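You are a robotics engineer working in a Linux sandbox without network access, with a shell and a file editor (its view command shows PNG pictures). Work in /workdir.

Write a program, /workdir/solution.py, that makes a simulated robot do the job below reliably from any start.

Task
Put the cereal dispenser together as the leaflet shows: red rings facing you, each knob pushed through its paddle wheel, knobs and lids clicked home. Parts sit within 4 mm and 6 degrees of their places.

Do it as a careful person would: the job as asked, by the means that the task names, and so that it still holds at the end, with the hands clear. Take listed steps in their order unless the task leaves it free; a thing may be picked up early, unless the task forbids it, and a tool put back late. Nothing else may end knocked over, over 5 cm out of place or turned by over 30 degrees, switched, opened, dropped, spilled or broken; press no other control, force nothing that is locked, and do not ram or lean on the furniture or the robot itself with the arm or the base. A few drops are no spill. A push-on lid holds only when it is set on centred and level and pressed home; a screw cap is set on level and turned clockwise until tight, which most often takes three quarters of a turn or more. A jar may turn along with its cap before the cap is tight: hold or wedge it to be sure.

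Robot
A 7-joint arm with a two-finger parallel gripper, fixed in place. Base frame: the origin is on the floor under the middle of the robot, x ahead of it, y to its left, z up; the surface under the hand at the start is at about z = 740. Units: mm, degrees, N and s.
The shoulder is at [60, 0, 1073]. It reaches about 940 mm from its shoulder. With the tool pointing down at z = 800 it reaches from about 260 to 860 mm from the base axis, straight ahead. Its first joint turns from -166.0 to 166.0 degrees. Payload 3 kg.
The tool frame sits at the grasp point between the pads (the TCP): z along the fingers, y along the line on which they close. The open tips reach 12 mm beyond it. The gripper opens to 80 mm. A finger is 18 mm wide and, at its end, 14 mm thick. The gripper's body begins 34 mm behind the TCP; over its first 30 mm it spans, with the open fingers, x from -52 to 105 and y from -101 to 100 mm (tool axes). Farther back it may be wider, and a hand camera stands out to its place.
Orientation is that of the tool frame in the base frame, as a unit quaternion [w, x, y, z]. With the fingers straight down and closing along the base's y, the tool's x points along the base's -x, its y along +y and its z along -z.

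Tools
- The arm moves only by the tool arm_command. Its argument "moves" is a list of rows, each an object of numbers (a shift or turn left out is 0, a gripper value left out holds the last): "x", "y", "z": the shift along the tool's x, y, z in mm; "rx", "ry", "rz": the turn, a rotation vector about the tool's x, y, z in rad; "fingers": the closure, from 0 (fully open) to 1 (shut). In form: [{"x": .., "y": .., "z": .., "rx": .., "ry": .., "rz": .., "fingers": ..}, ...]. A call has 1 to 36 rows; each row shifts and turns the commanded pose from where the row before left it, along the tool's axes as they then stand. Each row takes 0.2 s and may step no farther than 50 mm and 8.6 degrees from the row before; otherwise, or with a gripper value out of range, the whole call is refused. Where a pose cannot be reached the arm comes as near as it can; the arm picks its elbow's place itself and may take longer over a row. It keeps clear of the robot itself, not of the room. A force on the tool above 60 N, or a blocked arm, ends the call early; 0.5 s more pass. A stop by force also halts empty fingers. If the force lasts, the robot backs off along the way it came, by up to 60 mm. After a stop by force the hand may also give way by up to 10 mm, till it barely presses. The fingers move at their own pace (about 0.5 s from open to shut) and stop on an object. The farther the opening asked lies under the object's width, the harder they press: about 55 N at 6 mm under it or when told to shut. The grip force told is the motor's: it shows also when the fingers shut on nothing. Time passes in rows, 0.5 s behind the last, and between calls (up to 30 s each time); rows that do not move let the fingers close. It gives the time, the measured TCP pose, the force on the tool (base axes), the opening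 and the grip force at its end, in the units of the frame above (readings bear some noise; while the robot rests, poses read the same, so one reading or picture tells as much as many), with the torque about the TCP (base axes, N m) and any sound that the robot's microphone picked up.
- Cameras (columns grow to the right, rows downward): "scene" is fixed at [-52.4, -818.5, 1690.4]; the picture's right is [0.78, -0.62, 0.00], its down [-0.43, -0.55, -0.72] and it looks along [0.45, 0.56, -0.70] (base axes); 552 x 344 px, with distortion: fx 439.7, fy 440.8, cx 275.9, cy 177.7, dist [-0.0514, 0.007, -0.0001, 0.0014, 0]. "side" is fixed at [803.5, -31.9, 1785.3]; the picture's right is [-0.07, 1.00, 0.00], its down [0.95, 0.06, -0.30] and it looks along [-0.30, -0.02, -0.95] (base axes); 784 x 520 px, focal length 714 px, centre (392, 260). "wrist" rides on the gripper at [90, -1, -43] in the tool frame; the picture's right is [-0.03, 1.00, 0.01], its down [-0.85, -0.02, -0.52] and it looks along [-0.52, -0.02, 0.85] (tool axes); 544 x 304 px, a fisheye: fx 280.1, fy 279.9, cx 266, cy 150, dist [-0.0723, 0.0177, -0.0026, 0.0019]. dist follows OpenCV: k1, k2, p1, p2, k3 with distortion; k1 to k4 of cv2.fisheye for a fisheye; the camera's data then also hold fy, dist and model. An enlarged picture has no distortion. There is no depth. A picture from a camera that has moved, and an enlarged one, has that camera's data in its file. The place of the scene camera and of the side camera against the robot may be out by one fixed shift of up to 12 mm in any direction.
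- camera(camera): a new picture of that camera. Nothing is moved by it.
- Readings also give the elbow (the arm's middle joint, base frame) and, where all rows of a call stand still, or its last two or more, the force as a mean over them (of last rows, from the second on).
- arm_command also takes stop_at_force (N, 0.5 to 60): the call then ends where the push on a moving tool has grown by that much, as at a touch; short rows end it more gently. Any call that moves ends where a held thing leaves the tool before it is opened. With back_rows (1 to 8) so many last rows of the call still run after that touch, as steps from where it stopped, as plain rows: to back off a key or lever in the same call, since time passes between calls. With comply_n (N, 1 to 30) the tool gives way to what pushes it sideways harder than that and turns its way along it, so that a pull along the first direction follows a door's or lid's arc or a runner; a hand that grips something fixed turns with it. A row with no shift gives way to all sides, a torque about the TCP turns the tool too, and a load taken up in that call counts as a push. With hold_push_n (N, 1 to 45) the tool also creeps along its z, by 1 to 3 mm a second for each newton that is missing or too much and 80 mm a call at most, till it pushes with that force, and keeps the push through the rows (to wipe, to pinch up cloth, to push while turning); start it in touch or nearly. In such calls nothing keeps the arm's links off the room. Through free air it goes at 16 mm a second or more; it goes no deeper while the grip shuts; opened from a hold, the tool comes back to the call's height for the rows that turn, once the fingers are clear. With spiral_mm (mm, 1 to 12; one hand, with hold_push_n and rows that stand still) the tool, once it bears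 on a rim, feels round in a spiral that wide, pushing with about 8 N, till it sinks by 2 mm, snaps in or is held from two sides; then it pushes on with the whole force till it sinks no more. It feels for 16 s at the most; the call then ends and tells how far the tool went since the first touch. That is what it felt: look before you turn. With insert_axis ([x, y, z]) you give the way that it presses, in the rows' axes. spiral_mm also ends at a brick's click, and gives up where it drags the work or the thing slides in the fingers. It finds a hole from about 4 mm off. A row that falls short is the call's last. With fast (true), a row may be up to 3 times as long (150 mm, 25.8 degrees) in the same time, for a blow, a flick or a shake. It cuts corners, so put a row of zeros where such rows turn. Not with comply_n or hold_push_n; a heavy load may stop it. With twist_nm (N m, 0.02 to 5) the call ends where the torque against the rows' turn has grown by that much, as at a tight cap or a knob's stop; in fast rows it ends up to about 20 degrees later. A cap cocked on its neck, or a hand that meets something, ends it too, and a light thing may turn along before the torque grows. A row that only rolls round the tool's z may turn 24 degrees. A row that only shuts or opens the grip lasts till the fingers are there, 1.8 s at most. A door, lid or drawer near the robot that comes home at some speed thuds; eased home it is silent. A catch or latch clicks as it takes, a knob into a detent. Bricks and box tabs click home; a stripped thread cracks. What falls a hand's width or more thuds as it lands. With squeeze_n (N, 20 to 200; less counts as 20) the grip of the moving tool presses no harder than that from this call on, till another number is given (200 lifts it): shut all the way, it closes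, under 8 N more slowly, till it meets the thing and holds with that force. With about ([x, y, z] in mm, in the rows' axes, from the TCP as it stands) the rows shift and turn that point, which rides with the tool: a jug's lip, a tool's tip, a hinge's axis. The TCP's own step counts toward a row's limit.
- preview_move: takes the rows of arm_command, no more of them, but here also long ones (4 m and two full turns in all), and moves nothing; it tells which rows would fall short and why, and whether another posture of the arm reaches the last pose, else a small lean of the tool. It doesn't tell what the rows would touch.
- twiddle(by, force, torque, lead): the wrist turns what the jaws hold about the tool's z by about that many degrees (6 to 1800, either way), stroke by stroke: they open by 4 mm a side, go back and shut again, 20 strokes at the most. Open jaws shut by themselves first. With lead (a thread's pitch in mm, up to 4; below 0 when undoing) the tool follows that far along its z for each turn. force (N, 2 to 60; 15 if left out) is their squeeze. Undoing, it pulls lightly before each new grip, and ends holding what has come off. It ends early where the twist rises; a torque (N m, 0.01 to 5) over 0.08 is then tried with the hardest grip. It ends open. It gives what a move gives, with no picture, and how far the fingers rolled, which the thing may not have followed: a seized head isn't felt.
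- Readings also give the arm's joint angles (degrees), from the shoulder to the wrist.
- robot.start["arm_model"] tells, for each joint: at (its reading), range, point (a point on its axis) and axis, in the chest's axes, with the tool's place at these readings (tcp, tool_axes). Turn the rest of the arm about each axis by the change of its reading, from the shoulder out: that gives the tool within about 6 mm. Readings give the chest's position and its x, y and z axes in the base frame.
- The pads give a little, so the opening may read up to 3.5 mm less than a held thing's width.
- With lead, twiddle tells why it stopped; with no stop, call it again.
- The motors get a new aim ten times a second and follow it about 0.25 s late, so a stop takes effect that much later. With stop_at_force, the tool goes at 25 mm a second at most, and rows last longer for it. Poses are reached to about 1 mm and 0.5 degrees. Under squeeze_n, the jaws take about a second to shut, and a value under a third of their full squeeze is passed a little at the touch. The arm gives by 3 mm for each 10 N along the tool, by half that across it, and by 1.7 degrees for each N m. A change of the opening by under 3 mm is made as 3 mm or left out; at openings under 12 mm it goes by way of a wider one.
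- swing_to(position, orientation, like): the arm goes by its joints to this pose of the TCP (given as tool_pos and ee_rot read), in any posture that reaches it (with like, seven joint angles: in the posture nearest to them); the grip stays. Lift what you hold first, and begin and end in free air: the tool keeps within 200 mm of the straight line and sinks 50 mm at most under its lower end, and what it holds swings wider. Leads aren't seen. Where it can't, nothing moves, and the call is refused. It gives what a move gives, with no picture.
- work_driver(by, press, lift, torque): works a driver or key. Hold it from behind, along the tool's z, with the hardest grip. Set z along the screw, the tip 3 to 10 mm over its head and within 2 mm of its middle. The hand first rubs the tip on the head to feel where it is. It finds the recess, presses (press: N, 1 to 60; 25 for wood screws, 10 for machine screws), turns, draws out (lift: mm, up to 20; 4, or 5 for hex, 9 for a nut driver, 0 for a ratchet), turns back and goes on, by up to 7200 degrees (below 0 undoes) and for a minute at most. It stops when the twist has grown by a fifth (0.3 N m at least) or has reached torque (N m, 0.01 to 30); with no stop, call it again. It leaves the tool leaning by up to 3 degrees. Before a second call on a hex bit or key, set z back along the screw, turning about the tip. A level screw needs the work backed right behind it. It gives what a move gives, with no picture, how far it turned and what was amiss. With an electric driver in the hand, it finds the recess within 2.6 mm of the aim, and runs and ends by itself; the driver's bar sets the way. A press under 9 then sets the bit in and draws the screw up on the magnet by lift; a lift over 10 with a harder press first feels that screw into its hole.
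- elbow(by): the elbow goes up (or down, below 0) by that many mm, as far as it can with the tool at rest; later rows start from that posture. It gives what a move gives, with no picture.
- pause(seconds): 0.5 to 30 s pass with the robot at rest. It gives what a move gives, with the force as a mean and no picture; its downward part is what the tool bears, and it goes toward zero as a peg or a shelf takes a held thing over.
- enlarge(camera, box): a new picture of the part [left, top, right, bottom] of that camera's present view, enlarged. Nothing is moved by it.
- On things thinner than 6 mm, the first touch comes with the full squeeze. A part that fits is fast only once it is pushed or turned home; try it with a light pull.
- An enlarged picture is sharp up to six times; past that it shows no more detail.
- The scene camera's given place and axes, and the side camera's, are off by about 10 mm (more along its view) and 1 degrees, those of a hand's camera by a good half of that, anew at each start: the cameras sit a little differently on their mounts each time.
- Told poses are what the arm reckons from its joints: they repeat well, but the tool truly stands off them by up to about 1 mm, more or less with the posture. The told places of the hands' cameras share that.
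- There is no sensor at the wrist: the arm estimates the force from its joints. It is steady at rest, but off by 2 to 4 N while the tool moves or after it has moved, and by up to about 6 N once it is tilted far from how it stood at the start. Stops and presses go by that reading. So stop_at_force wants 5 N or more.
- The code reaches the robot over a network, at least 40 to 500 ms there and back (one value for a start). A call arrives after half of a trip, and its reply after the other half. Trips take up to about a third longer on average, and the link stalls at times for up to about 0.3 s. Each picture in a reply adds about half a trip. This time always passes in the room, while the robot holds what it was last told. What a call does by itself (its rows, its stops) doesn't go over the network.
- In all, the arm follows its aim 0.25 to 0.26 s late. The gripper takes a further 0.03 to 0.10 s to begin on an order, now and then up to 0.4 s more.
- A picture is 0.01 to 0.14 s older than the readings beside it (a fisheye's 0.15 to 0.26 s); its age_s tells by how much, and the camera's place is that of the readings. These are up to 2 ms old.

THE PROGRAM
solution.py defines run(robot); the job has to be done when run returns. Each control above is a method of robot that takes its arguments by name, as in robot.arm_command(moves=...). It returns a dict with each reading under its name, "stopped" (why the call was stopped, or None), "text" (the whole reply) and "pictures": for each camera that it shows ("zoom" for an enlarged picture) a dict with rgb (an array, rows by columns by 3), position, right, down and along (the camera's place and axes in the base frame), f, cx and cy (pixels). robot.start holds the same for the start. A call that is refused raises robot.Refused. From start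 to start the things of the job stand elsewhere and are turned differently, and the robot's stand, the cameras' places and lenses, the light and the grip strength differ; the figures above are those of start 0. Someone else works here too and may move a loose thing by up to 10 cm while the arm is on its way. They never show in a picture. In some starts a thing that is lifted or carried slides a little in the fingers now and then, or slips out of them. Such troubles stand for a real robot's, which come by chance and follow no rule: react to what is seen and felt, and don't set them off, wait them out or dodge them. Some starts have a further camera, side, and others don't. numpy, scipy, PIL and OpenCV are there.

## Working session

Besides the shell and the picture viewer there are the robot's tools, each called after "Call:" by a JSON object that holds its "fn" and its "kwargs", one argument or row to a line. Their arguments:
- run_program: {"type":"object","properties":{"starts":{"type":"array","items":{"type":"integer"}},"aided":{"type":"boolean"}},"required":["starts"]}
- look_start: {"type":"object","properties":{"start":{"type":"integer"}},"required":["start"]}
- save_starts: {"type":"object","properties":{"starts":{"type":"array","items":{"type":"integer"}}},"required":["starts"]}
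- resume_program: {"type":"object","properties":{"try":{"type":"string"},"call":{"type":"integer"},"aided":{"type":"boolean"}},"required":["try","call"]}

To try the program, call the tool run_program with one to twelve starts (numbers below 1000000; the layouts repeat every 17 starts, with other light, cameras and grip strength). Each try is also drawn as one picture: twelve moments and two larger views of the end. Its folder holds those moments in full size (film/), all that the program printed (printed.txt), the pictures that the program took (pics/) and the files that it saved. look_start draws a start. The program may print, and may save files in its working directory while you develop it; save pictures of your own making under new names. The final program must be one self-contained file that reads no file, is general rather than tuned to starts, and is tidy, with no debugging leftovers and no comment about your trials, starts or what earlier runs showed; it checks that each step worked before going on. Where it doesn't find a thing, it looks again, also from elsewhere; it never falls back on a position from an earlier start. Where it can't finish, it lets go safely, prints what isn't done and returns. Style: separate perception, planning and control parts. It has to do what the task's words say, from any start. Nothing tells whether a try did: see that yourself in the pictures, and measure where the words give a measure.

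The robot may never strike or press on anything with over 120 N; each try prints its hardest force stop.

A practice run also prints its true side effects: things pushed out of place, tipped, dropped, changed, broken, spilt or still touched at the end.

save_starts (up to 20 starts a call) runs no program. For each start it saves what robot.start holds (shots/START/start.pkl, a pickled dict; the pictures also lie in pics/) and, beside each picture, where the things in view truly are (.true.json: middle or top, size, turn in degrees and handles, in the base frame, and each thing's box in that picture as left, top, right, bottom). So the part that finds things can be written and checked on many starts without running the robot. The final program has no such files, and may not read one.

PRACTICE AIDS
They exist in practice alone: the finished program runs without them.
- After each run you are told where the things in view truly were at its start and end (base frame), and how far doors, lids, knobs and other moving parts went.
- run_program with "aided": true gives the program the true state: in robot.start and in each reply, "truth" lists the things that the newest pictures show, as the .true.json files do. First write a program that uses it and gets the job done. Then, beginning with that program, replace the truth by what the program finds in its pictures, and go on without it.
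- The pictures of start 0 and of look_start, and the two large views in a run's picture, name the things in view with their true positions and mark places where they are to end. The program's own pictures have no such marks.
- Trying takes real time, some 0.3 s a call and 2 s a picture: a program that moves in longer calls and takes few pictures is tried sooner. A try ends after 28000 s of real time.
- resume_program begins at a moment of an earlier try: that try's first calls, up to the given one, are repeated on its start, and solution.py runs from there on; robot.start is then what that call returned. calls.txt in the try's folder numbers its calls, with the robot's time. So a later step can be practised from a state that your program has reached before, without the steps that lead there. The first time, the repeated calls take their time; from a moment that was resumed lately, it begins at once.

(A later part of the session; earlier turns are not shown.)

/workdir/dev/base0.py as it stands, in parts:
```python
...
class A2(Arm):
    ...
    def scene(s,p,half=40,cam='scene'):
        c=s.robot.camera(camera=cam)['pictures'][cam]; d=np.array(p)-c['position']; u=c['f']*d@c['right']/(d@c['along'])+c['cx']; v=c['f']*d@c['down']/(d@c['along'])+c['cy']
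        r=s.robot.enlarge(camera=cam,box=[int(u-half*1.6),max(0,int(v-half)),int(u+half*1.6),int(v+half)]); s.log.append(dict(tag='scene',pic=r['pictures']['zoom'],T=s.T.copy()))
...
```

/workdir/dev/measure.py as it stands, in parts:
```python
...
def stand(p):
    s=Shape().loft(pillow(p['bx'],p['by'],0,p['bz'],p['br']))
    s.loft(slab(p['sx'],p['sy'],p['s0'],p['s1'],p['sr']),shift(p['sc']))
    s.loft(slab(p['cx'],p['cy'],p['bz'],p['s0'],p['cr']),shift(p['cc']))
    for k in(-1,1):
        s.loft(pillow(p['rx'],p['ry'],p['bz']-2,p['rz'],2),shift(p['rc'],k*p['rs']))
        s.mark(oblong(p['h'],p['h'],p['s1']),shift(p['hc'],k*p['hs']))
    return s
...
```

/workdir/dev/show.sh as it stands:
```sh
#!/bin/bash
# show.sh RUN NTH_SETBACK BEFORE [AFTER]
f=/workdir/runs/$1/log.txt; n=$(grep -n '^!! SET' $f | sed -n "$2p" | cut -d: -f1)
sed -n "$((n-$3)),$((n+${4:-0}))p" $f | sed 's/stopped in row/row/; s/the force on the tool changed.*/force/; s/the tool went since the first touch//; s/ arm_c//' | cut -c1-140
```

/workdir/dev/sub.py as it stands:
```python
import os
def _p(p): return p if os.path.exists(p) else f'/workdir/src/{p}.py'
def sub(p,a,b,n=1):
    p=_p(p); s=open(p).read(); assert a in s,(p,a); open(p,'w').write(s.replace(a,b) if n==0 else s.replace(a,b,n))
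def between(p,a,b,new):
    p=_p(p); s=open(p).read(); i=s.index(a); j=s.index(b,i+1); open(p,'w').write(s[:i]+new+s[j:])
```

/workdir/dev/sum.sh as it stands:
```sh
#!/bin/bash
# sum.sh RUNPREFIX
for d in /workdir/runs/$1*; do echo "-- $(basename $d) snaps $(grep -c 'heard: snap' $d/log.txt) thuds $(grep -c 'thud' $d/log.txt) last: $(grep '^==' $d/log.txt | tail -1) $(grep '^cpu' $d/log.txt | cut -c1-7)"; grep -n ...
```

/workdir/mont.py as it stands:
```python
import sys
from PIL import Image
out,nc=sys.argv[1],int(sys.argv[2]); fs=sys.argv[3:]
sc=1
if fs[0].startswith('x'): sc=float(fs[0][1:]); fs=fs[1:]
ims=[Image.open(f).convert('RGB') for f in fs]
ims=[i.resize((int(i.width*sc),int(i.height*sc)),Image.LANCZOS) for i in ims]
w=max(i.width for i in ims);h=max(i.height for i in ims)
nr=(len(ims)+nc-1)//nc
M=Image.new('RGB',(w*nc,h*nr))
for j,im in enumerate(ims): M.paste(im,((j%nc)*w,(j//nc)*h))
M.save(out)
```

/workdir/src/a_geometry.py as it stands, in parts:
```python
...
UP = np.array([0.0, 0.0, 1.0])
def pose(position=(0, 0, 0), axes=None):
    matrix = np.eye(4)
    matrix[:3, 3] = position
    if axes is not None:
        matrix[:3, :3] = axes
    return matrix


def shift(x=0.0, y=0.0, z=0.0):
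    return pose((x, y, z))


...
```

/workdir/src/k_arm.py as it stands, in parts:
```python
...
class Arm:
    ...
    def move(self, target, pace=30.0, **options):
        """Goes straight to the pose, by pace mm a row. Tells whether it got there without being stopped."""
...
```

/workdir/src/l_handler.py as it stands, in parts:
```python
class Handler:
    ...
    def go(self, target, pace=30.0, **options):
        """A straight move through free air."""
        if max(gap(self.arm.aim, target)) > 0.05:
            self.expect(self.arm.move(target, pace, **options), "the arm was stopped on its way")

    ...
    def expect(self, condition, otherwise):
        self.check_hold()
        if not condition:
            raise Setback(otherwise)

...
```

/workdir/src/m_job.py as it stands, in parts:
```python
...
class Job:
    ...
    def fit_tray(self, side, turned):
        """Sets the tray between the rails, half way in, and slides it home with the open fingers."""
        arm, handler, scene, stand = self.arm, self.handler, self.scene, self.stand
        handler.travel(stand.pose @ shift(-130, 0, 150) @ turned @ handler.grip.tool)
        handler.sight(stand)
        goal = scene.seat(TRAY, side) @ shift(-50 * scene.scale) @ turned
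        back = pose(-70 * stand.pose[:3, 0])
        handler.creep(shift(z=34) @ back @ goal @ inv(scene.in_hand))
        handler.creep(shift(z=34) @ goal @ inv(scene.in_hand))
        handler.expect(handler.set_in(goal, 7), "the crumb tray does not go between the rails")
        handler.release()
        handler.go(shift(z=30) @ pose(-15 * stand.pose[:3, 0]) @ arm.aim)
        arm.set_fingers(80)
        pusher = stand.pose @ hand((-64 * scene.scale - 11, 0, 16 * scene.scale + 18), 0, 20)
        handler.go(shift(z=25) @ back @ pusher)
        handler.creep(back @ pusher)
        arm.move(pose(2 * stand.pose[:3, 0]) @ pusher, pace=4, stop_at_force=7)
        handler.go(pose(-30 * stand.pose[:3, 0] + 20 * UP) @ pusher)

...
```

Call:
{"fn": "run_program", "kwargs": {
  "starts": [155,172,173,174,175,176,177,178,179,180]
}}

```text
start 155: the program ran to its end; ended at 1040 s after 550 calls; force stops 0; side effects: none; picture: runs/058_start155/film.png
truly, at the start (base frame, mm): dispenser stand middle [522.0, 242.0, 798.0], turned -83.0 degrees; crumb tray middle [356.0, 185.0, 746.0], turned -75.0 degrees; chute middle [314.0, 401.0, 768.0], turned -46.0 degrees; paddle wheel middle [410.0, 512.0, 768.0], turned 103.0 degrees; clear hopper middle [528.0, 498.0, 808.0], turned -2.0 degrees; chute middle [272.0, 537.0, 768.0], turned -119.0 degrees; paddle wheel middle [430.0, 429.0, 768.0], turned 103.0 degrees; clear hopper middle [555.0, 626.0, 808.0], turned 8.0 degrees; wing knob middle [412.0, 38.0, 744.0], turned -35.0 degrees; square lid middle [569.0, 31.0, 754.0], turned -91.0 degrees; wing knob middle [409.0, -62.0, 744.0], turned -85.0 degrees; square lid middle [524.0, -146.0, 754.0], turned -113.0 degrees; leaflet middle [815.0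, 174.0, 876.0], turned -75.0 degrees; wheel rest middle [420.0, 471.0, 743.0], turned -77.0 degrees
truly, at the end (base frame, mm): dispenser stand middle [522.0, 242.0, 798.0], turned -83.0 degrees; crumb tray middle [511.0, 239.0, 763.0], turned -83.0 degrees; chute middle [533.0, 183.0, 870.0], turned -83.0 degrees; paddle wheel middle [517.0, 302.0, 888.0], turned 98.0 degrees; clear hopper middle [533.0, 184.0, 967.0], turned 7.0 degrees; chute middle [517.0, 302.0, 870.0], turned -82.0 degrees; paddle wheel middle [533.0, 183.0, 888.0], turned 97.0 degrees; clear hopper middle [518.0, 302.0, 967.0], turned -82.0 degrees; wing knob middle [514.0, 181.0, 888.0], turned -83.0 degrees; square lid middle [533.0, 184.0, 1049.0], turned -84.0 degrees; wing knob middle [498.0, 300.0, 888.0], turned -82.0 degrees; square lid middle [518.0, 302.0, 1049.0], turned -82.0 degrees
The dispenser is put together.

start 172: the program ran to its end; ended at 1211 s after 812 calls; force stops 0; side effects: none; picture: runs/058_start172/film.png
truly, at the start (base frame, mm): dispenser stand middle [522.0, 242.0, 798.0], turned -83.0 degrees; crumb tray middle [356.0, 185.0, 746.0], turned -75.0 degrees; chute middle [314.0, 401.0, 768.0], turned -46.0 degrees; paddle wheel middle [410.0, 512.0, 768.0], turned 104.0 degrees; clear hopper middle [528.0, 498.0, 808.0], turned -2.0 degrees; chute middle [272.0, 537.0, 768.0], turned -119.0 degrees; paddle wheel middle [430.0, 429.0, 768.0], turned 104.0 degrees; clear hopper middle [555.0, 626.0, 808.0], turned 8.0 degrees; wing knob middle [412.0, 38.0, 744.0], turned -35.0 degrees; square lid middle [569.0, 31.0, 754.0], turned -91.0 degrees; wing knob middle [409.0, -62.0, 744.0], turned -85.0 degrees; square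 lid middle [524.0, -145.0, 754.0], turned -113.0 degrees; wheel rest middle [420.0, 471.0, 743.0], turned -76.0 degrees
truly, at the end (base frame, mm): dispenser stand middle [522.0, 242.0, 798.0], turned -83.0 degrees; crumb tray middle [511.0, 240.0, 763.0], turned -83.0 degrees; chute middle [532.0, 183.0, 870.0], turned -83.0 degrees; paddle wheel middle [533.0, 183.0, 888.0], turned 97.0 degrees; clear hopper middle [531.0, 184.0, 967.0], turned -83.0 degrees; chute middle [517.0, 301.0, 870.0], turned -83.0 degrees; paddle wheel middle [518.0, 301.0, 888.0], turned 97.0 degrees; clear hopper middle [518.0, 301.0, 967.0], turned -83.0 degrees; wing knob middle [512.0, 181.0, 888.0], turned -83.0 degrees; square lid middle [531.0, 184.0, 1049.0], turned -83.0 degrees; wing knob middle [498.0, 299.0, 888.0], turned -83.0 degrees; square lid middle [518.0, 301.0, 1049.0], turned -83.0 degrees
Setback: the crumb tray is not where it was.
Setback: the chute is not where it was.
Setback: the chute is not where it was.
The dispenser is put together.

start 173: the program ran to its end; ended at 846 s after 572 calls; force stops 0; side effects: none; picture: runs/058_start173/film.png
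truly, at the start (base frame, mm): dispenser stand middle [745.0, -11.0, 800.0], turned 76.0 degrees; crumb tray middle [574.0, 90.0, 751.0], turned -83.0 degrees; chute middle [508.0, 280.0, 773.0], turned -85.0 degrees; paddle wheel middle [680.0, 363.0, 773.0], turned 103.0 degrees; clear hopper middle [884.0, 381.0, 810.0], turned 92.0 degrees; chute middle [587.0, 455.0, 773.0], turned -113.0 degrees; paddle wheel middle [698.0, 284.0, 773.0], turned 103.0 degrees; clear hopper middle [754.0, 470.0, 810.0], turned 110.0 degrees; wing knob middle [540.0, -87.0, 750.0], turned -105.0 degrees; square lid middle [718.0, -282.0, 759.0], turned 37.0 degrees; wing knob middle [554.0, -172.0, 750.0], turned -109.0 degrees; square lid middle [448.0, -233.0, 759.0], turned 172.0 degrees; thumb nut middle [404.0, -336.0, 752.0], turned -90.0 degrees; thumb nut middle [512.0, -433.0, 752.0], turned -100.0 degrees; axle keeper middle [460.0, -522.0, 760.0], turned -90.0 degrees; long roller middle [641.0, -484.0, 770.0], turned 127.0 degrees
truly, at the end (base frame, mm): dispenser stand middle [746.0, -12.0, 800.0], turned -104.0 degrees; crumb tray middle [736.0, -10.0, 768.0], turned -104.0 degrees; chute middle [735.0, -67.0, 869.0], turned -104.0 degrees; paddle wheel middle [764.0, 42.0, 885.0], turned 76.0 degrees; clear hopper middle [762.0, 42.0, 960.0], turned -14.0 degrees; chute middle [763.0, 42.0, 869.0], turned -104.0 degrees; paddle wheel middle [736.0, -67.0, 885.0], turned 76.0 degrees; clear hopper middle [736.0, -68.0, 960.0], turned -13.0 degrees; wing knob middle [745.0, 46.0, 886.0], turned -104.0 degrees; square lid middle [762.0, 42.0, 1037.0], turned 76.0 degrees; wing knob middle [718.0, -63.0, 886.0], turned -104.0 degrees; square lid middle [736.0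, -68.0, 1037.0], turned -104.0 degrees
Setback: the wing knob slipped out of the fingers.
The dispenser is put together.

start 174: the program ran to its end; ended at 1220 s after 675 calls; force stops 0; side effects: none; picture: runs/058_start174/film.png
truly, at the start (base frame, mm): dispenser stand middle [694.0, 72.0, 804.0], turned -75.0 degrees; crumb tray middle [513.0, 32.0, 757.0], turned -62.0 degrees; chute middle [426.0, 266.0, 778.0], turned -79.0 degrees; paddle wheel middle [567.0, 344.0, 778.0], turned 82.0 degrees; clear hopper middle [834.0, 345.0, 814.0], turned 40.0 degrees; chute middle [560.0, 453.0, 778.0], turned -36.0 degrees; paddle wheel middle [561.0, 267.0, 778.0], turned 82.0 degrees; clear hopper middle [697.0, 453.0, 814.0], turned -154.0 degrees; wing knob middle [489.0, -129.0, 756.0], turned -72.0 degrees; square lid middle [760.0, -235.0, 765.0], turned -62.0 degrees; wing knob middle [545.0, -262.0, 756.0], turned -95.0 degrees; square lid middle [602.0, -171.0, 765.0], turned -105.0 degrees; wheel rest middle [567.0, 306.0, 755.0], turned -98.0 degrees
truly, at the end (base frame, mm): dispenser stand middle [700.0, 74.0, 804.0], turned -75.0 degrees; crumb tray middle [689.0, 73.0, 773.0], turned -75.0 degrees; chute middle [717.0, 22.0, 871.0], turned -75.0 degrees; paddle wheel middle [717.0, 23.0, 887.0], turned -75.0 degrees; clear hopper middle [687.0, 126.0, 959.0], turned 16.0 degrees; chute middle [688.0, 127.0, 871.0], turned -74.0 degrees; paddle wheel middle [688.0, 128.0, 887.0], turned -74.0 degrees; clear hopper middle [717.0, 23.0, 959.0], turned -165.0 degrees; wing knob middle [670.0, 123.0, 887.0], turned -74.0 degrees; square lid middle [687.0, 126.0, 1034.0], turned -75.0 degrees; wing knob middle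 [700.0, 18.0, 887.0], turned -75.0 degrees; square lid middle [717.0, 23.0, 1034.0], turned -164.0 degrees
Setback: the chute is not where it was.
Setback: the lid slipped out of the fingers.
Setback: the lid slipped out of the fingers.
The dispenser is put together.

start 175: the program ran to its end; ended at 1008 s after 642 calls; force stops 0; side effects: none; picture: runs/058_start175/film.png
truly, at the start (base frame, mm): dispenser stand middle [624.0, 184.0, 798.0], turned -90.0 degrees; crumb tray middle [369.0, 113.0, 747.0], turned -76.0 degrees; chute middle [304.0, 290.0, 769.0], turned -50.0 degrees; paddle wheel middle [408.0, 449.0, 769.0], turned 81.0 degrees; clear hopper middle [525.0, 412.0, 809.0], turned -94.0 degrees; chute middle [274.0, 451.0, 769.0], turned -58.0 degrees; paddle wheel middle [395.0, 366.0, 769.0], turned 81.0 degrees; clear hopper middle [648.0, 411.0, 809.0], turned 4.0 degrees; wing knob middle [374.0, -68.0, 746.0], turned -106.0 degrees; square lid middle [662.0, -55.0, 756.0], turned -162.0 degrees; wing knob middle [468.0, -211.0, 746.0], turned -79.0 degrees; square lid middle [623.0, -204.0, 756.0], turned -174.0 degrees; thumb nut middle [483.0, -302.0, 747.0], turned -95.0 degrees; leaflet middle [875.0, 11.0, 870.0], turned -80.0 degrees; long roller middle [621.0, -367.0, 764.0], turned 69.0 degrees; thumb nut middle [381.0, -323.0, 747.0], turned -85.0 degrees
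truly, at the end (base frame, mm): dispenser stand middle [625.0, 184.0, 798.0], turned -90.0 degrees; crumb tray middle [614.0, 183.0, 764.0], turned -90.0 degrees; chute middle [628.0, 124.0, 869.0], turned -90.0 degrees; paddle wheel middle [629.0, 243.0, 886.0], turned 90.0 degrees; clear hopper middle [628.0, 124.0, 964.0], turned -90.0 degrees; chute middle [628.0, 242.0, 869.0], turned -90.0 degrees; paddle wheel middle [629.0, 124.0, 886.0], turned 90.0 degrees; clear hopper middle [629.0, 242.0, 964.0], turned -90.0 degrees; wing knob middle [609.0, 243.0, 887.0], turned -90.0 degrees; square lid middle [628.0, 124.0, 1045.0], turned -90.0 degrees; wing knob middle [609.0, 124.0, 887.0], turned -90.0 degrees; square lid middle [629.0, 242.0, 1045.0], turned -90.0 degrees
Setback: the chute is not where it was.
Setback: the wing knob slipped out of the fingers.
The dispenser is put together.

start 176: the program ran to its end; ended at 733 s after 481 calls; force stops 0; side effects: none; picture: runs/058_start176/film.png
truly, at the start (base frame, mm): dispenser stand middle [701.0, -6.0, 788.0], turned -99.0 degrees; crumb tray middle [521.0, 13.0, 743.0], turned -72.0 degrees; chute middle [498.0, 171.0, 763.0], turned -74.0 degrees; paddle wheel middle [600.0, 409.0, 763.0], turned 102.0 degrees; clear hopper middle [865.0, 278.0, 798.0], turned -139.0 degrees; chute middle [484.0, 317.0, 763.0], turned -91.0 degrees; paddle wheel middle [609.0, 334.0, 763.0], turned 99.0 degrees; clear hopper middle [698.0, 352.0, 798.0], turned 102.0 degrees; wing knob middle [467.0, -126.0, 742.0], turned -79.0 degrees; square lid middle [702.0, -242.0, 750.0], turned 126.0 degrees; wing knob middle [459.0, -241.0, 742.0], turned -67.0 degrees; square lid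 middle [592.0, -193.0, 750.0], turned 167.0 degrees
truly, at the end (base frame, mm): dispenser stand middle [702.0, -6.0, 788.0], turned -99.0 degrees; crumb tray middle [692.0, -4.0, 758.0], turned -99.0 degrees; chute middle [696.0, -58.0, 852.0], turned -98.0 degrees; paddle wheel middle [714.0, 46.0, 867.0], turned 81.0 degrees; clear hopper middle [713.0, 47.0, 936.0], turned 171.0 degrees; chute middle [713.0, 46.0, 852.0], turned -99.0 degrees; paddle wheel middle [697.0, -59.0, 867.0], turned 82.0 degrees; clear hopper middle [697.0, -57.0, 936.0], turned 82.0 degrees; wing knob middle [696.0, 48.0, 868.0], turned -99.0 degrees; square lid middle [697.0, -57.0, 1008.0], turned 172.0 degrees; wing knob middle [680.0, -56.0, 868.0], turned -98.0 degrees; square lid middle [713.0, 47.0, 1008.0], turned 171.0 degrees
The dispenser is put together.

start 177: the program ran to its end; ended at 889 s after 470 calls; force stops 1, the hardest at 60 N; side effects: none; picture: runs/058_start177/film.png
truly, at the start (base frame, mm): dispenser stand middle [736.0, 99.0, 804.0], turned -107.0 degrees; crumb tray middle [542.0, 179.0, 753.0], turned -98.0 degrees; chute middle [546.0, 341.0, 775.0], turned -88.0 degrees; paddle wheel middle [727.0, 381.0, 775.0], turned 58.0 degrees; clear hopper middle [894.0, 298.0, 815.0], turned 8.0 degrees; chute middle [585.0, 488.0, 775.0], turned -96.0 degrees; paddle wheel middle [681.0, 310.0, 775.0], turned 58.0 degrees; clear hopper middle [798.0, 493.0, 815.0], turned 159.0 degrees; wing knob middle [517.0, -5.0, 752.0], turned -117.0 degrees; square lid middle [757.0, -226.0, 761.0], turned 165.0 degrees; wing knob middle [501.0, -131.0, 752.0], turned -97.0 degrees; square lid middle [634.0, -158.0, 761.0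], turned -89.0 degrees
truly, at the end (base frame, mm): dispenser stand middle [736.0, 99.0, 804.0], turned -107.0 degrees; crumb tray middle [725.0, 102.0, 770.0], turned -108.0 degrees; chute middle [721.0, 41.0, 876.0], turned -107.0 degrees; paddle wheel middle [722.0, 40.0, 894.0], turned 73.0 degrees; clear hopper middle [720.0, 41.0, 972.0], turned -17.0 degrees; chute middle [756.0, 154.0, 876.0], turned -107.0 degrees; paddle wheel middle [757.0, 154.0, 894.0], turned 73.0 degrees; clear hopper middle [755.0, 154.0, 972.0], turned 73.0 degrees; wing knob middle [738.0, 160.0, 894.0], turned -107.0 degrees; square lid middle [720.0, 41.0, 1054.0], turned 162.0 degrees; wing knob middle [703.0, 46.0, 894.0], turned -107.0 degrees; square lid middle [755.0, 154.0, 1054.0], turned -107.0 degrees
The dispenser is put together.

start 178: the program ran to its end; ended at 1065 s after 593 calls; force stops 0; side effects: none; picture: runs/058_start178/film.png
truly, at the start (base frame, mm): dispenser stand middle [564.0, 233.0, 793.0], turned -81.0 degrees; crumb tray middle [381.0, 252.0, 741.0], turned -86.0 degrees; chute middle [273.0, 449.0, 764.0], turned -77.0 degrees; paddle wheel middle [395.0, 522.0, 764.0], turned 97.0 degrees; clear hopper middle [759.0, 535.0, 804.0], turned -175.0 degrees; chute middle [336.0, 637.0, 764.0], turned -81.0 degrees; paddle wheel middle [405.0, 437.0, 764.0], turned 97.0 degrees; clear hopper middle [526.0, 621.0, 804.0], turned -4.0 degrees; wing knob middle [403.0, 80.0, 740.0], turned -41.0 degrees; square lid middle [670.0, 3.0, 750.0], turned 98.0 degrees; wing knob middle [477.0, 11.0, 740.0], turned -63.0 degrees; square lid middle [532.0, -50.0, 750.0], turned -133.0 degrees; wheel rest middle [400.0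, 479.0, 739.0], turned -83.0 degrees
truly, at the end (base frame, mm): dispenser stand middle [564.0, 233.0, 793.0], turned -81.0 degrees; crumb tray middle [553.0, 232.0, 759.0], turned -81.0 degrees; chute middle [577.0, 174.0, 865.0], turned -81.0 degrees; paddle wheel middle [578.0, 174.0, 883.0], turned 99.0 degrees; clear hopper middle [556.0, 291.0, 962.0], turned 99.0 degrees; chute middle [557.0, 292.0, 865.0], turned -81.0 degrees; paddle wheel middle [558.0, 292.0, 883.0], turned 99.0 degrees; clear hopper middle [577.0, 173.0, 962.0], turned -81.0 degrees; wing knob middle [558.0, 171.0, 883.0], turned -81.0 degrees; square lid middle [577.0, 173.0, 1044.0], turned -171.0 degrees; wing knob middle [538.0, 289.0, 883.0], turned -81.0 degrees; square lid middle [556.0, 291.0, 1044.0], turned -81.0 degrees
Setback: the wing knob is not where it was.
The dispenser is put together.

start 179: the program ran to its end; ended at 785 s after 515 calls; force stops 0; side effects: none; picture: runs/058_start179/film.png
truly, at the start (base frame, mm): dispenser stand middle [550.0, 95.0, 803.0], turned -78.0 degrees; crumb tray middle [375.0, 49.0, 758.0], turned -78.0 degrees; chute middle [339.0, 262.0, 777.0], turned -64.0 degrees; paddle wheel middle [433.0, 368.0, 778.0], turned 101.0 degrees; clear hopper middle [623.0, 310.0, 813.0], turned 162.0 degrees; chute middle [322.0, 428.0, 777.0], turned -83.0 degrees; paddle wheel middle [447.0, 295.0, 778.0], turned 101.0 degrees; clear hopper middle [552.0, 431.0, 813.0], turned 84.0 degrees; wing knob middle [414.0, -93.0, 757.0], turned -87.0 degrees; square lid middle [551.0, -104.0, 765.0], turned -21.0 degrees; wing knob middle [373.0, -164.0, 757.0], turned -82.0 degrees; square lid middle [442.0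, -251.0, 765.0], turned 54.0 degrees; wheel rest middle [440.0, 331.0, 756.0], turned -79.0 degrees
truly, at the end (base frame, mm): dispenser stand middle [550.0, 95.0, 803.0], turned -78.0 degrees; crumb tray middle [540.0, 94.0, 773.0], turned -78.0 degrees; chute middle [563.0, 43.0, 866.0], turned -78.0 degrees; paddle wheel middle [542.0, 147.0, 882.0], turned 102.0 degrees; clear hopper middle [540.0, 148.0, 951.0], turned 102.0 degrees; chute middle [541.0, 147.0, 866.0], turned -78.0 degrees; paddle wheel middle [564.0, 43.0, 882.0], turned -78.0 degrees; clear hopper middle [562.0, 43.0, 951.0], turned 12.0 degrees; wing knob middle [525.0, 143.0, 882.0], turned -78.0 degrees; square lid middle [562.0, 43.0, 1023.0], turned 102.0 degrees; wing knob middle [546.0, 40.0, 882.0], turned -78.0 degrees; square lid middle [540.0, 148.0, 1023.0], turned 102.0 degrees
Setback: the lid slipped out of the fingers.
The dispenser is put together.

start 180: the program ran to its end; ended at 754 s after 485 calls; force stops 0; side effects: none; picture: runs/058_start180/film.png
truly, at the start (base frame, mm): dispenser stand middle [672.0, 229.0, 803.0], turned -121.0 degrees; crumb tray middle [440.0, 262.0, 753.0], turned -64.0 degrees; chute middle [497.0, 478.0, 774.0], turned -92.0 degrees; paddle wheel middle [566.0, 562.0, 774.0], turned 135.0 degrees; clear hopper middle [436.0, 633.0, 813.0], turned -60.0 degrees; chute middle [364.0, 477.0, 774.0], turned -76.0 degrees; paddle wheel middle [625.0, 504.0, 774.0], turned -44.0 degrees; clear hopper middle [737.0, 494.0, 813.0], turned 84.0 degrees; wing knob middle [479.0, 69.0, 752.0], turned -94.0 degrees; square lid middle [746.0, -14.0, 761.0], turned -18.0 degrees; wing knob middle [582.0, -26.0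, 752.0], turned -100.0 degrees; square lid middle [509.0, -117.0, 761.0], turned 160.0 degrees; wheel rest middle [595.0, 533.0, 750.0], turned -45.0 degrees
truly, at the end (base frame, mm): dispenser stand middle [682.0, 225.0, 803.0], turned -119.0 degrees; crumb tray middle [673.0, 231.0, 769.0], turned -119.0 degrees; chute middle [712.0, 274.0, 872.0], turned -119.0 degrees; paddle wheel middle [657.0, 173.0, 890.0], turned 61.0 degrees; clear hopper middle [656.0, 175.0, 966.0], turned -119.0 degrees; chute middle [656.0, 174.0, 872.0], turned -119.0 degrees; paddle wheel middle [713.0, 273.0, 890.0], turned -119.0 degrees; clear hopper middle [713.0, 273.0, 966.0], turned -29.0 degrees; wing knob middle [696.0, 283.0, 890.0], turned -119.0 degrees; square lid middle [656.0, 175.0, 1045.0], turned 60.0 degrees; wing knob middle [639.0, 183.0, 890.0], turned -119.0 degrees; square lid middle [713.0, 273.0, 1045.0], turned -119.0 degrees
The dispenser is put together.
```

```bash
cd /workdir && cp -r src old/src_058; dev/sum.sh 058 | cut -c1-130; f=runs/058_start177/log.txt; grep -n "stopped\|STOP" $f | cut -c1-220 | head -20
```

```text
-- 058_start155 snaps 4 thuds 0 last: == lid -1 cpu 79.
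-- 058_start172 snaps 4 thuds 0 last: == lid -1 cpu 137
105:pick/sight the crumb tray is not where it was
401:bring/sight the chute is not where it was
458:bring/sight the chute is not where it was
-- 058_start173 snaps 4 thuds 0 last: == lid -1 cpu 87.
261:back_off/check_hold the wing knob slipped out of the fingers
-- 058_start174 snaps 4 thuds 2 last: == lid -1 cpu 163
106:pick/sight the chute is not where it was
425:swing/check_hold the lid slipped out of the fingers
459:travel/check_hold the lid slipped out of the fingers
-- 058_start175 snaps 4 thuds 1 last: == lid -1 cpu 110
134:pick/sight the chute is not where it was
310:travel/check_hold the wing knob slipped out of the fingers
384:!! REFUSED swing_to {'position': array([580. ,  54.5, 947.1]), 'orientation': array([-0.,  1., -0., -0.]),
-- 058_start176 snaps 4 thuds 0 last: == lid -1 cpu 76.
-- 058_start177 snaps 4 thuds 0 last: == lid -1 cpu 72.
-- 058_start178 snaps 4 thuds 0 last: == lid -1 cpu 92.
247:pick/sight the wing knob is not where it was
-- 058_start179 snaps 4 thuds 0 last: == lid -1 cpu 86.
67:!! REFUSED swing_to {'position': array([ 324.2,  -73.1, 1036.4]), 'orientation': array([-0. ,  0.6,  0.8,  
71:!! REFUSED swing_to {'position': array([ 324.2,  -73.1, 1036.4]), 'orientation': array([-0. ,  0.6,  0.8,  
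384:back_off/check_hold the lid slipped out of the fingers
-- 058_start180 snaps 4 thuds 0 last: == lid -1 cpu 77.
89:  142 t287 install/fit_tray arm_c stop7 [656.7, 123.7, 773.9] F [-1.2, -0.2, 0.7] w 80.0 q3=-17 stopped in row 18: the force on the tool passed its limit at 60 N (the read
236:  304 t567 fit_knob/press_home arm_c stop8 [710.6, 168.6, 902.4] F [-2.5, 0.6, -1.9] w 44.0  heard: snap | stopped in row 4: the force on the tool changed by as much as was asked; th
265:  335 t624 fit_knob/press_home arm_c stop9 [676.4, 54.6, 903.9] F [-1.9, 0.3, -0.5] w 44.0  heard: snap | stopped in row 4: the force on the tool changed by as much as was asked; th
```

```bash
cd /workdir && f=runs/058_start177/log.txt; sed -n 72,100p $f | cut -c1-600; cat src/k_arm.py
```

```text
  123 t245 pick/creep arm_c stop8 [486.4, 81.2, 799.9] F [-1.4, 0.6, 0.5] w 23.2  
    o23 crumb tray sup 0.47 [ 0.1 -0.6 -0.1  0.   0.  -0. ] at [541.5 178.6 743.8] -8.3
  126 t251 fetch/pick arm_c stop8 [486.9, 81.4, 759.7] F [-2.7, 0.5, 4.1] w 23.2  
  127 t253 fetch/pick arm_c  [486.7, 81.5, 759.8] F [-1.9, 0.9, 3.5] w 3.2  
  128 t254 pick/back_off arm_c  [486.4, 81.0, 804.1] F [-1.7, 0.9, -2.9] w 3.2  
  129 t255 fit_tray/travel arm_c  [485.9, 81.5, 833.9] F [-1.7, 1.6, -3.6] w 3.2  
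  130 t257 travel/swing swing  [540.9, 48.6, 909.8] F [-1.7, 0.8, -2.5] w 3.2  
    o24 stand sup 0.38 [-3.7  0.3 -0.2  0.   0.  -0.1] at [731.5 100.  743.7] -17.5
  133 t264 fit_tray/creep arm_c stop8 [533.1, 51.3, 809.4] F [-2.7, 0.6, -2.5] w 3.2  
  134 t268 fit_tray/creep arm_c stop8 [601.1, 30.5, 809.2] F [-1.9, -0.2, -3.0] w 3.2  
  135 t270 fit_tray/set_in arm_c  [600.1, 31.3, 807.5] F [-1.2, 0.0, -2.8] w 3.2  
  136 t273 fit_tray/set_in arm_c stop12 comp3 [601.1, 30.8, 776.5] F [-3.2, 1.4, 5.5] w 3.2  
  137 t275 fit_tray/release arm_c  [601.4, 30.5, 776.5] F [-1.1, 0.6, 1.5] w 23.2  
  138 t277 install/fit_tray arm_c  [586.0, 35.5, 803.2] F [-0.8, 0.3, -1.2] w 23.2  
  139 t278 install/fit_tray arm_c  [586.5, 35.8, 802.8] F [-0.8, 0.2, -0.8] w 80.0  
  140 t280 install/fit_tray arm_c  [588.6, 145.2, 800.2] F [-1.8, -0.2, -0.7] w 80.0 q3=-25 
  141 t282 fit_tray/creep arm_c stop8 [588.9, 144.8, 774.4] F [-2.1, 1.0, -0.6] w 80.0 q3=-24 
  142 t287 install/fit_tray arm_c stop7 [656.7, 123.7, 773.9] F [-1.2, -0.2, 0.7] w 80.0 q3=-17 stopped in row 18: the force on the tool passed its limit at 60 N (the read
  143 t288 install/fit_tray arm_c  [627.2, 133.4, 798.6] F [-0.9, -0.4, -0.1] w 80.0 q3=-20 
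  144 t290 install/back_off arm_c  [614.4, 137.2, 835.6] F [-1.2, -0.1, 0.0] w 80.0 q3=-23 
  145 t292 travel/swing swing  [614.2, 136.3, 881.6] F [-1.5, 1.0, 0.0] w 80.0  
  146 t293 install arm_c  [614.1, 136.5, 881.2] F [-1.6, 1.0, -0.1] w 80.0  
    o25 crumb tray sup 0.59 [ 2.2 -1.  -0.3  0.1  0.4 -0.2] at [723.1 101.5 760.4] -17.7
== chute -1
  149 t298 fetch/pick arm_c  [614.1, 136.5, 881.3] F [-1.8, 0.9, -0.2] w 80.0  
  150 t300 travel/swing swing  [544.5, 340.7, 881.1] F [-2.0, -0.2, 0.2] w 80.0  
    o26 chute sup 0.73 [0.  0.1 0.1 0.  0.  0. ] at [545.  340.7 743.8] 1.6
  154 t304 fetch/pick arm_c  [544.8, 340.2, 881.0] F [-1.8, -0.1, 0.1] w 70.8  
  155 t307 pick/creep arm_c stop8 [545.0, 340.6, 836.1] F [-1.4, 0.8, -0.6] w 70.8  
# ======================================================================================================
# Control
# ======================================================================================================

class Setback(Exception):
    """A step did not go as planned."""


class OutOfReach(Setback):
    """The arm cannot do what was planned; nothing has been touched."""


def rows_between(start, end, pace):
    """The rows of a straight move, by pace mm a row."""
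    step = step_between(start, end)
    count = max(1, int(np.ceil(max(norm(step[:3]) / pace, norm(step[3:]) / min(8.0, pace)))))
    rows = []
    for done in range(count):
        way = nudge(step * done / count)[:3, :3].T @ step[:3]
        row = np.r_[way, np.radians(step[3:])] / count
        rows.append(dict(zip(("x", "y", "z", "rx", "ry", "rz"), row.tolist())))
    return rows


class Arm:
    """Moves the tool to poses in the base frame. It tracks the commanded pose, from which rows are counted."""

    def __init__(self, robot):
        self.robot = robot
        self.clicked = False  # whether something has clicked home since the last part was taken up
        self._note(robot.start)
        self.aim = self.pose.copy()

    def _note(self, reply):
        axes = Rotation.from_quat(np.roll(reply["ee_rot"], -1)).as_matrix()
        self.pose = pose(reply["tool_pos"], axes)
        self.joints = np.array(reply["joint angles"])
        self.force = np.array(reply["contact_force"])
        self.opening = reply["width"]
        self.clicked |= any(sound in reply["text"] for sound in ("snap", "click"))
        self.rested = False
        return not reply["stopped"]

    def reaches(self, stops):
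        """Whether straight moves through these poses are within reach. Nothing is moved."""
        rows = [row for leg in zip([self.aim, *stops], stops) for row in rows_between(*leg, 15)]
        return "fall short" not in self.robot.preview_move(moves=rows)["text"]

    def move(self, target, pace=30.0, **options):
        """Goes straight to the pose, by pace mm a row. Tells whether it got there without being stopped."""
        rows = rows_between(self.aim, target, pace)
        arrived = all(self._note(self.robot.arm_command(moves=rows[first:first + 36], **options))
                      for first in range(0, len(rows), 36))
        distance, angle = gap(self.pose, target)
        on_course = arrived and distance < 3 + 0.6 * norm(self.force) and angle < 5
        self.aim = target.copy() if on_course and "comply_n" not in options else self.pose.copy()
        return arrived and distance < 15 + 0.5 * norm(self.force)

    def swing(self, target, joints):
        """Goes to the pose by the joints, into the given posture."""
        quaternion = np.roll(Rotation.from_matrix(target[:3, :3]).as_quat(), 1)
        arrived = self._note(self.robot.swing_to(position=target[:3, 3].tolist(), orientation=quaternion.tolist(),
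                                                 like=joints.tolist()))
        self.aim = target.copy() if arrived else self.pose.copy()
        return arrived

    def feel_in(self, direction, force):
        """Feels for a seat in a spiral while pushing along the direction."""
        axis = (self.aim[:3, :3].T @ direction).tolist()
        self._note(self.robot.arm_command(moves=[{"z": 0}] * 4, hold_push_n=force, spiral_mm=4, insert_axis=axis))
        self.aim = self.pose.copy()

    def set_fingers(self, opening):
        """Opens or shuts the fingers. Tells whether that went without being stopped."""
        return self._note(self.robot.arm_command(moves=[{"fingers": float(np.clip(1 - opening / 80, 0, 1))}]))

    def rest(self):
        """Lets the arm settle, so that pictures and forces are those of the pose that it tells."""
        if not self.rested:
            self._note(self.robot.pause(seconds=0.5))
            self.rested = True
```

```bash
cd /workdir && sed -n 140,146p runs/058_start177/calls.txt | cut -c1-400; grep -n "o2[0-9] stand\|o[0-9]* stand" runs/058_start177/log.txt | cut -c1-140| head; grep -h "fit_tray arm_c stop7" runs/05[5-8]*/log.txt | cut -c1-150 | awk '{$1="";$2="";$3="";$4="";print}' | sort | uniq | head -50; grep -h -A1 "fit_tray/travel" -A3 runs/05[5-8]*/log.txt | grep "stand sup" | cut -c1-80
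```

```text
140 280.0 s arm_command
141 282.2 s arm_command
142 286.9 s arm_command
143 288.4 s arm_command
144 290.0 s arm_command
145 291.9 s swing_to
146 293.1 s arm_command
79:    o24 stand sup 0.38 [-3.7  0.3 -0.2  0.   0.  -0.1] at [731.5 100.  743.7] -17.5
107:    o28 stand sup 0.50 [ 3.7 -0.5  0.3  0.   0.   0.1] at [734.9  98.3 744.1] -17.4
137:    o36 stand sup 0.55 [ 0.4  0.   0.2  0.   0.  -0. ] at [735.3  98.2 744.2] -17.4
    stop7 [439.1, 230.8, 768.2] F [-1.3, -1.1, 0.5] w 80.1 q3=-26 stopped in row 19: the force on the tool changed by as
    stop7 [439.4, 230.6, 768.3] F [-1.7, -1.1, 0.6] w 79.7 q3=-28 stopped in row 18: the force on the tool changed by as
    stop7 [439.7, 229.8, 767.7] F [-3.0, -0.8, -0.2] w 80.0 q3=-25 stopped in row 18: the force on the tool changed by a
    stop7 [439.7, 230.2, 768.7] F [-1.0, -1.2, 1.1] w 79.6 q3=-36 stopped in row 18: the force on the tool changed by as
    stop7 [446.0, 111.5, 779.7] F [-1.1, 0.0, -0.8] w 79.8 q3=-18 stopped in row 19: the force on the tool changed by as
    stop7 [450.1, 112.7, 783.9] F [-1.0, 2.2, -1.3] w 79.9 q3=-34 stopped in row 19: the force on the tool changed by as
    stop7 [477.9, 79.8, 780.6] F [-4.5, -0.4, 0.7] w 80.0
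    stop7 [478.1, 79.1, 782.8] F [0.6, 0.8, 0.5] w 80.1 q3=16 stopped in row 18: the force on the tool changed by as muc
    stop7 [478.1, 80.1, 780.5] F [-0.2, 0.6, 0.2] w 80.0 stopped in row 18: the force on the tool changed by as much as
    stop7 [480.1, -109.1, 773.4] F [-1.1, -0.9, 0.4] w 79.9 q3=19 stopped in row 18: the force on the tool changed by as
    stop7 [481.1, -108.4, 773.2] F [-0.5, -0.4, -1.3] w 80.0 q3=21 stopped in row 19: the force on the tool changed by a
    stop7 [482.4, 219.9, 766.1] F [-2.8, 0.8, 0.4] w 80.0 q3=-16 stopped in row 19: the force on the tool changed by as
    stop7 [482.8, 219.2, 764.9] F [0.0, -1.4, -1.2] w 80.0 q3=-20 stopped in row 18: the force on the tool changed by as
    stop7 [483.5, 218.0, 765.3] F [-2.3, -2.3, 1.2] w 80.1 q3=-16 stopped in row 19: the force on the tool changed by as
    stop7 [515.7, 86.5, 772.3] F [-2.3, 0.1, -1.7] w 79.6 q3=-16 stopped in row 19: the force on the tool changed by as
    stop7 [516.2, 86.0, 772.7] F [-0.6, 0.7, 3.0] w 79.7 q3=-27 stopped in row 18: the force on the tool changed by as m
    stop7 [521.3, -93.5, 771.1] F [-1.1, 0.0, 1.3] w 80.1 stopped in row 19: the force on the tool changed by as much a
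    stop7 [521.6, -94.0, 772.8] F [1.5, 2.1, -1.1] w 79.9 stopped in row 18: the force on the tool changed by as much a
    stop7 [543.3, 183.4, 771.5] F [0.9, -2.3, 0.7] w 79.9 q3=-19 stopped in row 19: the force on the tool changed by as
    stop7 [543.4, 183.0, 770.9] F [-0.3, 1.7, -0.4] w 79.6 q3=-21 stopped in row 19: the force on the tool changed by as
    stop7 [574.7, -92.2, 763.9] F [-0.3, -0.5, 0.8] w 80.0 q3=15 stopped in row 18: the force on the tool changed by as
    stop7 [574.8, -91.7, 769.2] F [0.9, -0.9, 0.0] w 80.1 stopped in row 19: the force on the tool changed by as much a
    stop7 [588.9, 7.9, 780.5] F [-0.5, -2.1, -0.4] w 79.8 stopped in row 18: the force on the tool changed by as much a
    stop7 [590.3, 7.6, 781.8] F [-2.0, 0.9, 0.3] w 80.2 stopped in row 19: the force on the tool changed by as much as
    stop7 [603.6, 270.9, 775.2] F [-1.3, 0.5, 0.1] w 79.6 q3=-20 stopped in row 19: the force on the tool changed by as
    stop7 [606.4, 266.5, 775.4] F [-4.2, 1.4, 1.3] w 80.0 q3=-20
    stop7 [608.8, 267.8, 778.7] F [-2.3, 2.0, 0.0] w 79.9 q3=-21
    stop7 [619.6, 52.9, 778.6] F [-0.9, -1.0, -0.9] w 79.9 stopped in row 18: the force on the tool changed by as much
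    stop7 [625.1, 54.0, 780.0] F [-2.5, -0.1, 0.7] w 79.6
    stop7 [627.7, 94.4, 777.0] F [-0.7, 1.6, 0.3] w 80.0 stopped in row 19: the force on the tool changed by as much as
    stop7 [627.9, 5.6, 766.7] F [-1.5, 0.1, 1.6] w 80.1 stopped in row 19: the force on the tool changed by as much as
    stop7 [627.9, 94.5, 780.0] F [-0.9, 0.9, 0.3] w 80.0 stopped in row 19: the force on the tool changed by as much as
    stop7 [628.1, 6.0, 765.1] F [0.6, 0.3, 0.2] w 79.4 stopped in row 18: the force on the tool changed by as much as w
    stop7 [656.7, 123.7, 773.9] F [-1.2, -0.2, 0.7] w 80.0 q3=-17 stopped in row 18: the force on the tool passed its li
    stop7 [658.4, 123.7, 776.8] F [-1.6, 1.0, 0.4] w 79.9 q3=-16 stopped in row 19: the force on the tool changed by as
    stop7 [669.9, 7.6, 776.2] F [-1.2, 1.5, 0.0] w 80.0 stopped in row 18: the force on the tool changed by as much as
    stop7 [673.4, 7.8, 774.4] F [-3.8, 1.1, 1.1] w 79.7
    stop7 [707.1, 50.3, 769.5] F [-1.9, 0.5, -1.5] w 80.0 stopped in row 18: the force on the tool changed by as much a
    stop7 [707.1, 50.5, 769.4] F [-0.1, -1.5, -0.6] w 80.0 stopped in row 18: the force on the tool changed by as much
    o77 stand sup 0.55 [ 0.3  0.2  0.4  0.   0.  -0. ] at [550.7  94.6 750.9] 12
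    o24 stand sup 0.35 [0.6 0.3 0.5 0.  0.  0.1] at [594.8  79.1 739.2] -5.4
    o49 stand sup 0.32 [-1.9  0.1  0.5  0.   0.   0. ] at [698.8  -4.7 734.7] -9
    o24 stand sup 0.36 [ 1.7 -0.2  0.4  0.   0.  -0.1] at [738.   98.3 744.7] -1
    o51 stand sup 0.37 [ 0.   0.5  0.3  0.   0.  -0. ] at [522.4 242.2 736.6] 7.
    o59 stand sup 0.30 [ 0.7 -0.3  0.7  0.   0.   0. ] at [522.2 241.4 736.9] 7.
    o24 stand sup 0.38 [-3.7  0.3 -0.2  0.   0.  -0.1] at [731.5 100.  743.7] -1
```

```bash
cd /workdir && cat > /tmp/e.py <<'EOF'
exec(open('/workdir/dev/sub.py').read())
sub('k_arm','''    def swing(self, target, joints):
''','''    def come_free(self, target):
        """Leaves a contact, in which the arm gave way by an unknown amount, and counts on from where it ends."""
        arrived = self.move(target)
        self.aim = self.pose.copy()
        return arrived

    def swing(self, target, joints):
''')
sub('m_job','''        handler.go(shift(z=30) @ pose(-15 * stand.pose[:3, 0]) @ arm.aim)
''','''        handler.expect(arm.come_free(pose(30 * UP - 15 * stand.pose[:3, 0]) @ arm.aim), "the fingers caught the tray")
''')
sub('m_job','16 * scene.scale + 18), 0, 20)','16 * scene.scale + 19), 0, 20)')
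EOF
python3 /tmp/e.py; awk 'length>120' src/*.py; for r in runs/05[78]*; do s=$(grep -m1 "^scale\|scale" $r/log.txt | cut -c1-60); z=$(grep "fit_tray arm_c stop7" $r/log.txt | tail -1 | sed 's/.*stop7 \[[^,]*, [^,]*, \([0-9.]*\)\].*/\1/'); echo "$r $s $z"; done | head -20; dev/show.sh 058_start172 2 8 2; dev/show.sh 058_start172 3 6 0
```

```text
runs/057_start155  768.3
runs/057_start161  765.3
runs/057_start164  769.2
runs/057_start165  781.8
runs/057_start166  772.3
runs/057_start167  769.5
runs/057_start168  779.7
runs/057_start169  773.4
runs/057_start170  771.1
runs/057_start171  777.0
runs/058_start155  768.2
runs/058_start172  767.7
runs/058_start173  776.2
runs/058_start174  780.0
runs/058_start175  771.5
runs/058_start176  765.1
runs/058_start177  773.9
runs/058_start178  766.1
runs/058_start179  780.6
runs/058_start180  778.7
    o111 wing knob sup 0.60 [ 0.2 -0.2  0.2  0.   0.  -0. ] at [272.3 537.4 745.4] 38.3
  517 t747 fetch/pick stop8 [274.1, 538.8, 751.7] F [-1.3, -0.3, -2.1] w 55.9  
  518 t748 fetch/pick  [274.1, 538.8, 751.8] F [-1.2, -0.4, -2.2] w 43.9  
  519 t749 pick/back_off  [274.3, 538.4, 796.6] F [-2.4, -0.5, -2.4] w 43.9  
  520 t751 bring/travel  [273.9, 538.1, 946.6] F [-0.5, -0.8, -3.7] w 43.9  
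  521 t752 bring/travel  [291.0, 472.6, 947.0] F [-3.0, -0.6, -2.9] w 43.9  
  522 t755 travel/swing swing  [483.4, 176.7, 950.3] F [-0.6, 0.3, -1.9] w 43.9  
    o112 chute sup 0.45 [ 1.4  0.2 -0.2  0.   0.  -0.4] at [532.7 183.  838.2] 7.0
!! SETBACK bring/sight the chute is not where it was
  525 t758 empty_hand/back_off  [483.3, 177.0, 995.4] F [-3.7, 0.2, -4.3] w 43.9  
  526 t761 travel/swing swing  [291.3, 473.1, 870.8] F [-3.0, -0.2, -3.7] w 43.9  
  589 t864 fetch/pick  [275.1, 539.2, 751.8] F [-0.8, -1.2, -2.7] w 43.9  
  590 t865 pick/back_off  [274.5, 539.4, 796.0] F [-3.2, 0.4, -1.9] w 43.9  
  591 t867 bring/travel  [275.6, 539.1, 945.9] F [-2.4, 0.9, -3.2] w 43.9  
  592 t868 bring/travel  [292.4, 473.7, 946.0] F [-2.2, -1.2, -1.4] w 43.9  
  593 t870 travel/swing swing  [484.2, 175.7, 949.8] F [-0.6, -0.9, -2.7] w 43.9  
    o128 chute sup 0.40 [-0.1 -0.2 -0.1  0.   0.  -0.7] at [531.8 182.9 837.9] 7.0
!! SETBACK bring/sight the chute is not where it was
```

```bash
cd /workdir && python3 mont.py /tmp/m.png 3 x0.8 runs/058_start172/o{112,128}.jpg $(grep -A14 "== wing knob 1" runs/058_start172/log.txt | grep -o "o[0-9]* chute" | tail -1 | cut -c2-4 | sed 's/.*/runs\/058_start172\/o&.jpg/') | tail -1; for f in runs/05[5-8]*/log.txt; do awk '/^==/{k=$2} /chute sup/ && k=="wing" && prev ~ /swing|travel/ && $0 !~ /0\. +-?0\. +-?0\. +-?0\. +-?0\. +-?0\.\]/ {printf "%s ", $4} {prev=$0}' $f; done | tr ' ' '\n' | sort -n | head -24 | tr '\n' ' '
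```

```text
0.35 0.40 0.45 0.46 0.51 0.52 0.53 0.54 0.57 0.58 0.58 0.59 0.60 0.60 0.61 0.61 0.62 0.63 0.64 0.64 0.64 0.64 0.65 0.65 Traceback (most recent call last):
  File "/workdir/mont.py", line 6, in <module>
    ims=[Image.open(f).convert('RGB') for f in fs]
         ~~~~~~~~~~^^^
    fp = builtins.open(filename, "rb")
FileNotFoundError: [Errno 2] No such file or directory: 'runs/058_start172/o99'
```

View /tmp/m.png

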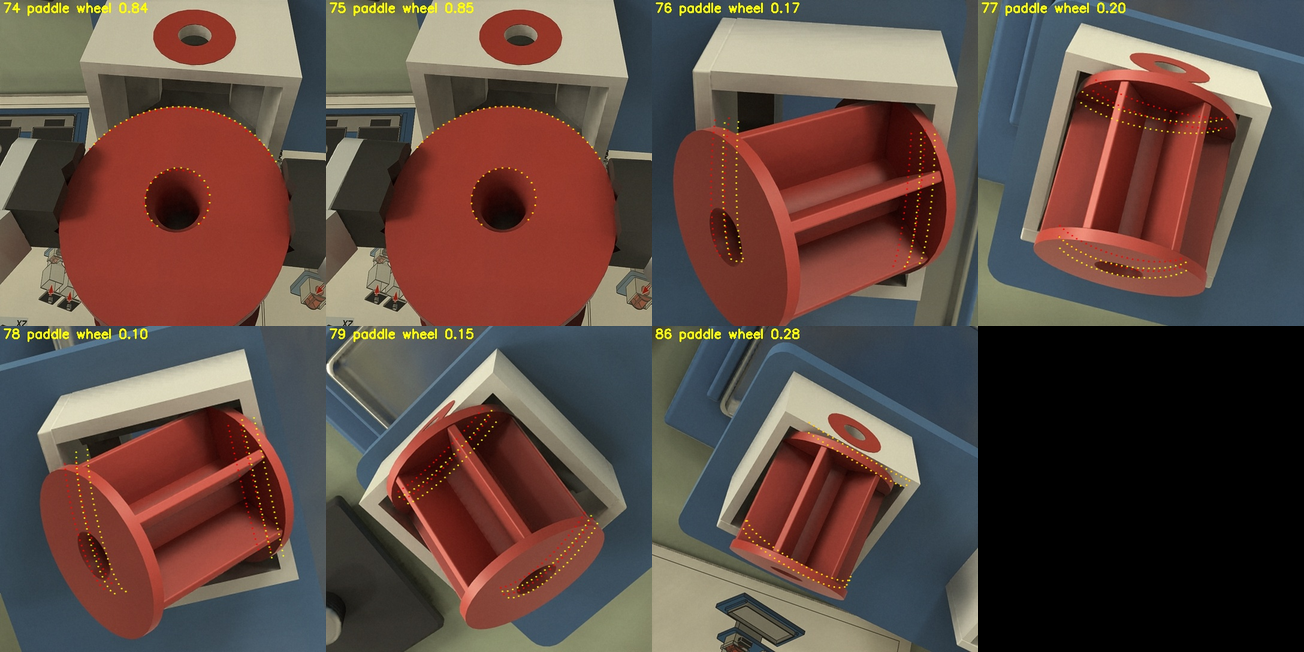

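```bash
cd /workdir && python3 mont.py /tmp/m.png 3 x0.8 runs/058_start172/o{112,128,099}.jpg | tail -1; grep -n "def view_past_load" -A28 src/i_planner.py
```

```text
271:    def view_past_load(self, target, tool, opening):
272-        """A pose from which the held part hides little of the target, with a free level way to above the given one."""
273-        scene, mount, rated = self.scene, self.vision.mount, []
274-        blockers = [(FINGER_BULK, inv(mount) @ place) for place in finger_places(opening)]
275-        blockers.append((scene.held.kind.shape, scene.sized(inv(mount) @ scene.in_hand)))
276-        for offset in product(range(-140, 141, 35), range(-140, 141, 35), (55, 95, 135)):
277-            seen = scene.sized(inv(pose(offset) @ tool @ mount) @ target.pose)
278-            share = Sight(self.vision.whole, target.kind.shape, None, blockers).share_in_view(seen)
279-            rated.append((share - (norm(offset) / 260) ** 2, pose(offset) @ tool))
280-        for _, view in sorted(rated, key=itemgetter(0), reverse=True):
281-            ends = [self.kinematics.posture(end) for end in (view, shift(z=view[2, 3] - tool[2, 3]) @ tool)]
282-            if ends[1] is not None and self.is_free(view, opening) and self.room_between(*ends, opening) > 10:
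283-                return view
284-        raise Setback(f"the {target.kind.name} cannot be seen from anywhere")
285-
286-    def inboard(self, tool, joints):
287-        """The pose and joint angles, drawn so far from the wall that the hand can swing and turn."""
288-        lacking = 200 - self.scene.wall_gap(tool[:3, 3])
289-        drawn = pose(-lacking * self.scene.wall[:3, 1]) @ tool
290-        posture = self.kinematics.posture(drawn) if lacking > 0 else None
291-        return (tool, joints) if posture is None else (drawn, posture)
292-
293-    def room_between(self, one, other, opening):
294-        """The least distance to the work on the way from one posture to the other."""
295-        return min(self.room(joints, opening, self.scene.held, self.scene.in_hand) for joints in sweep(one, other, 3))
296-
297-    def can_swing(self, one, other, opening, margin):
298-        return (min(map(self.wall_room, sweep(one, other, 3))) > margin - 7
299-                and self.room_between(one, other, opening) > margin)
```

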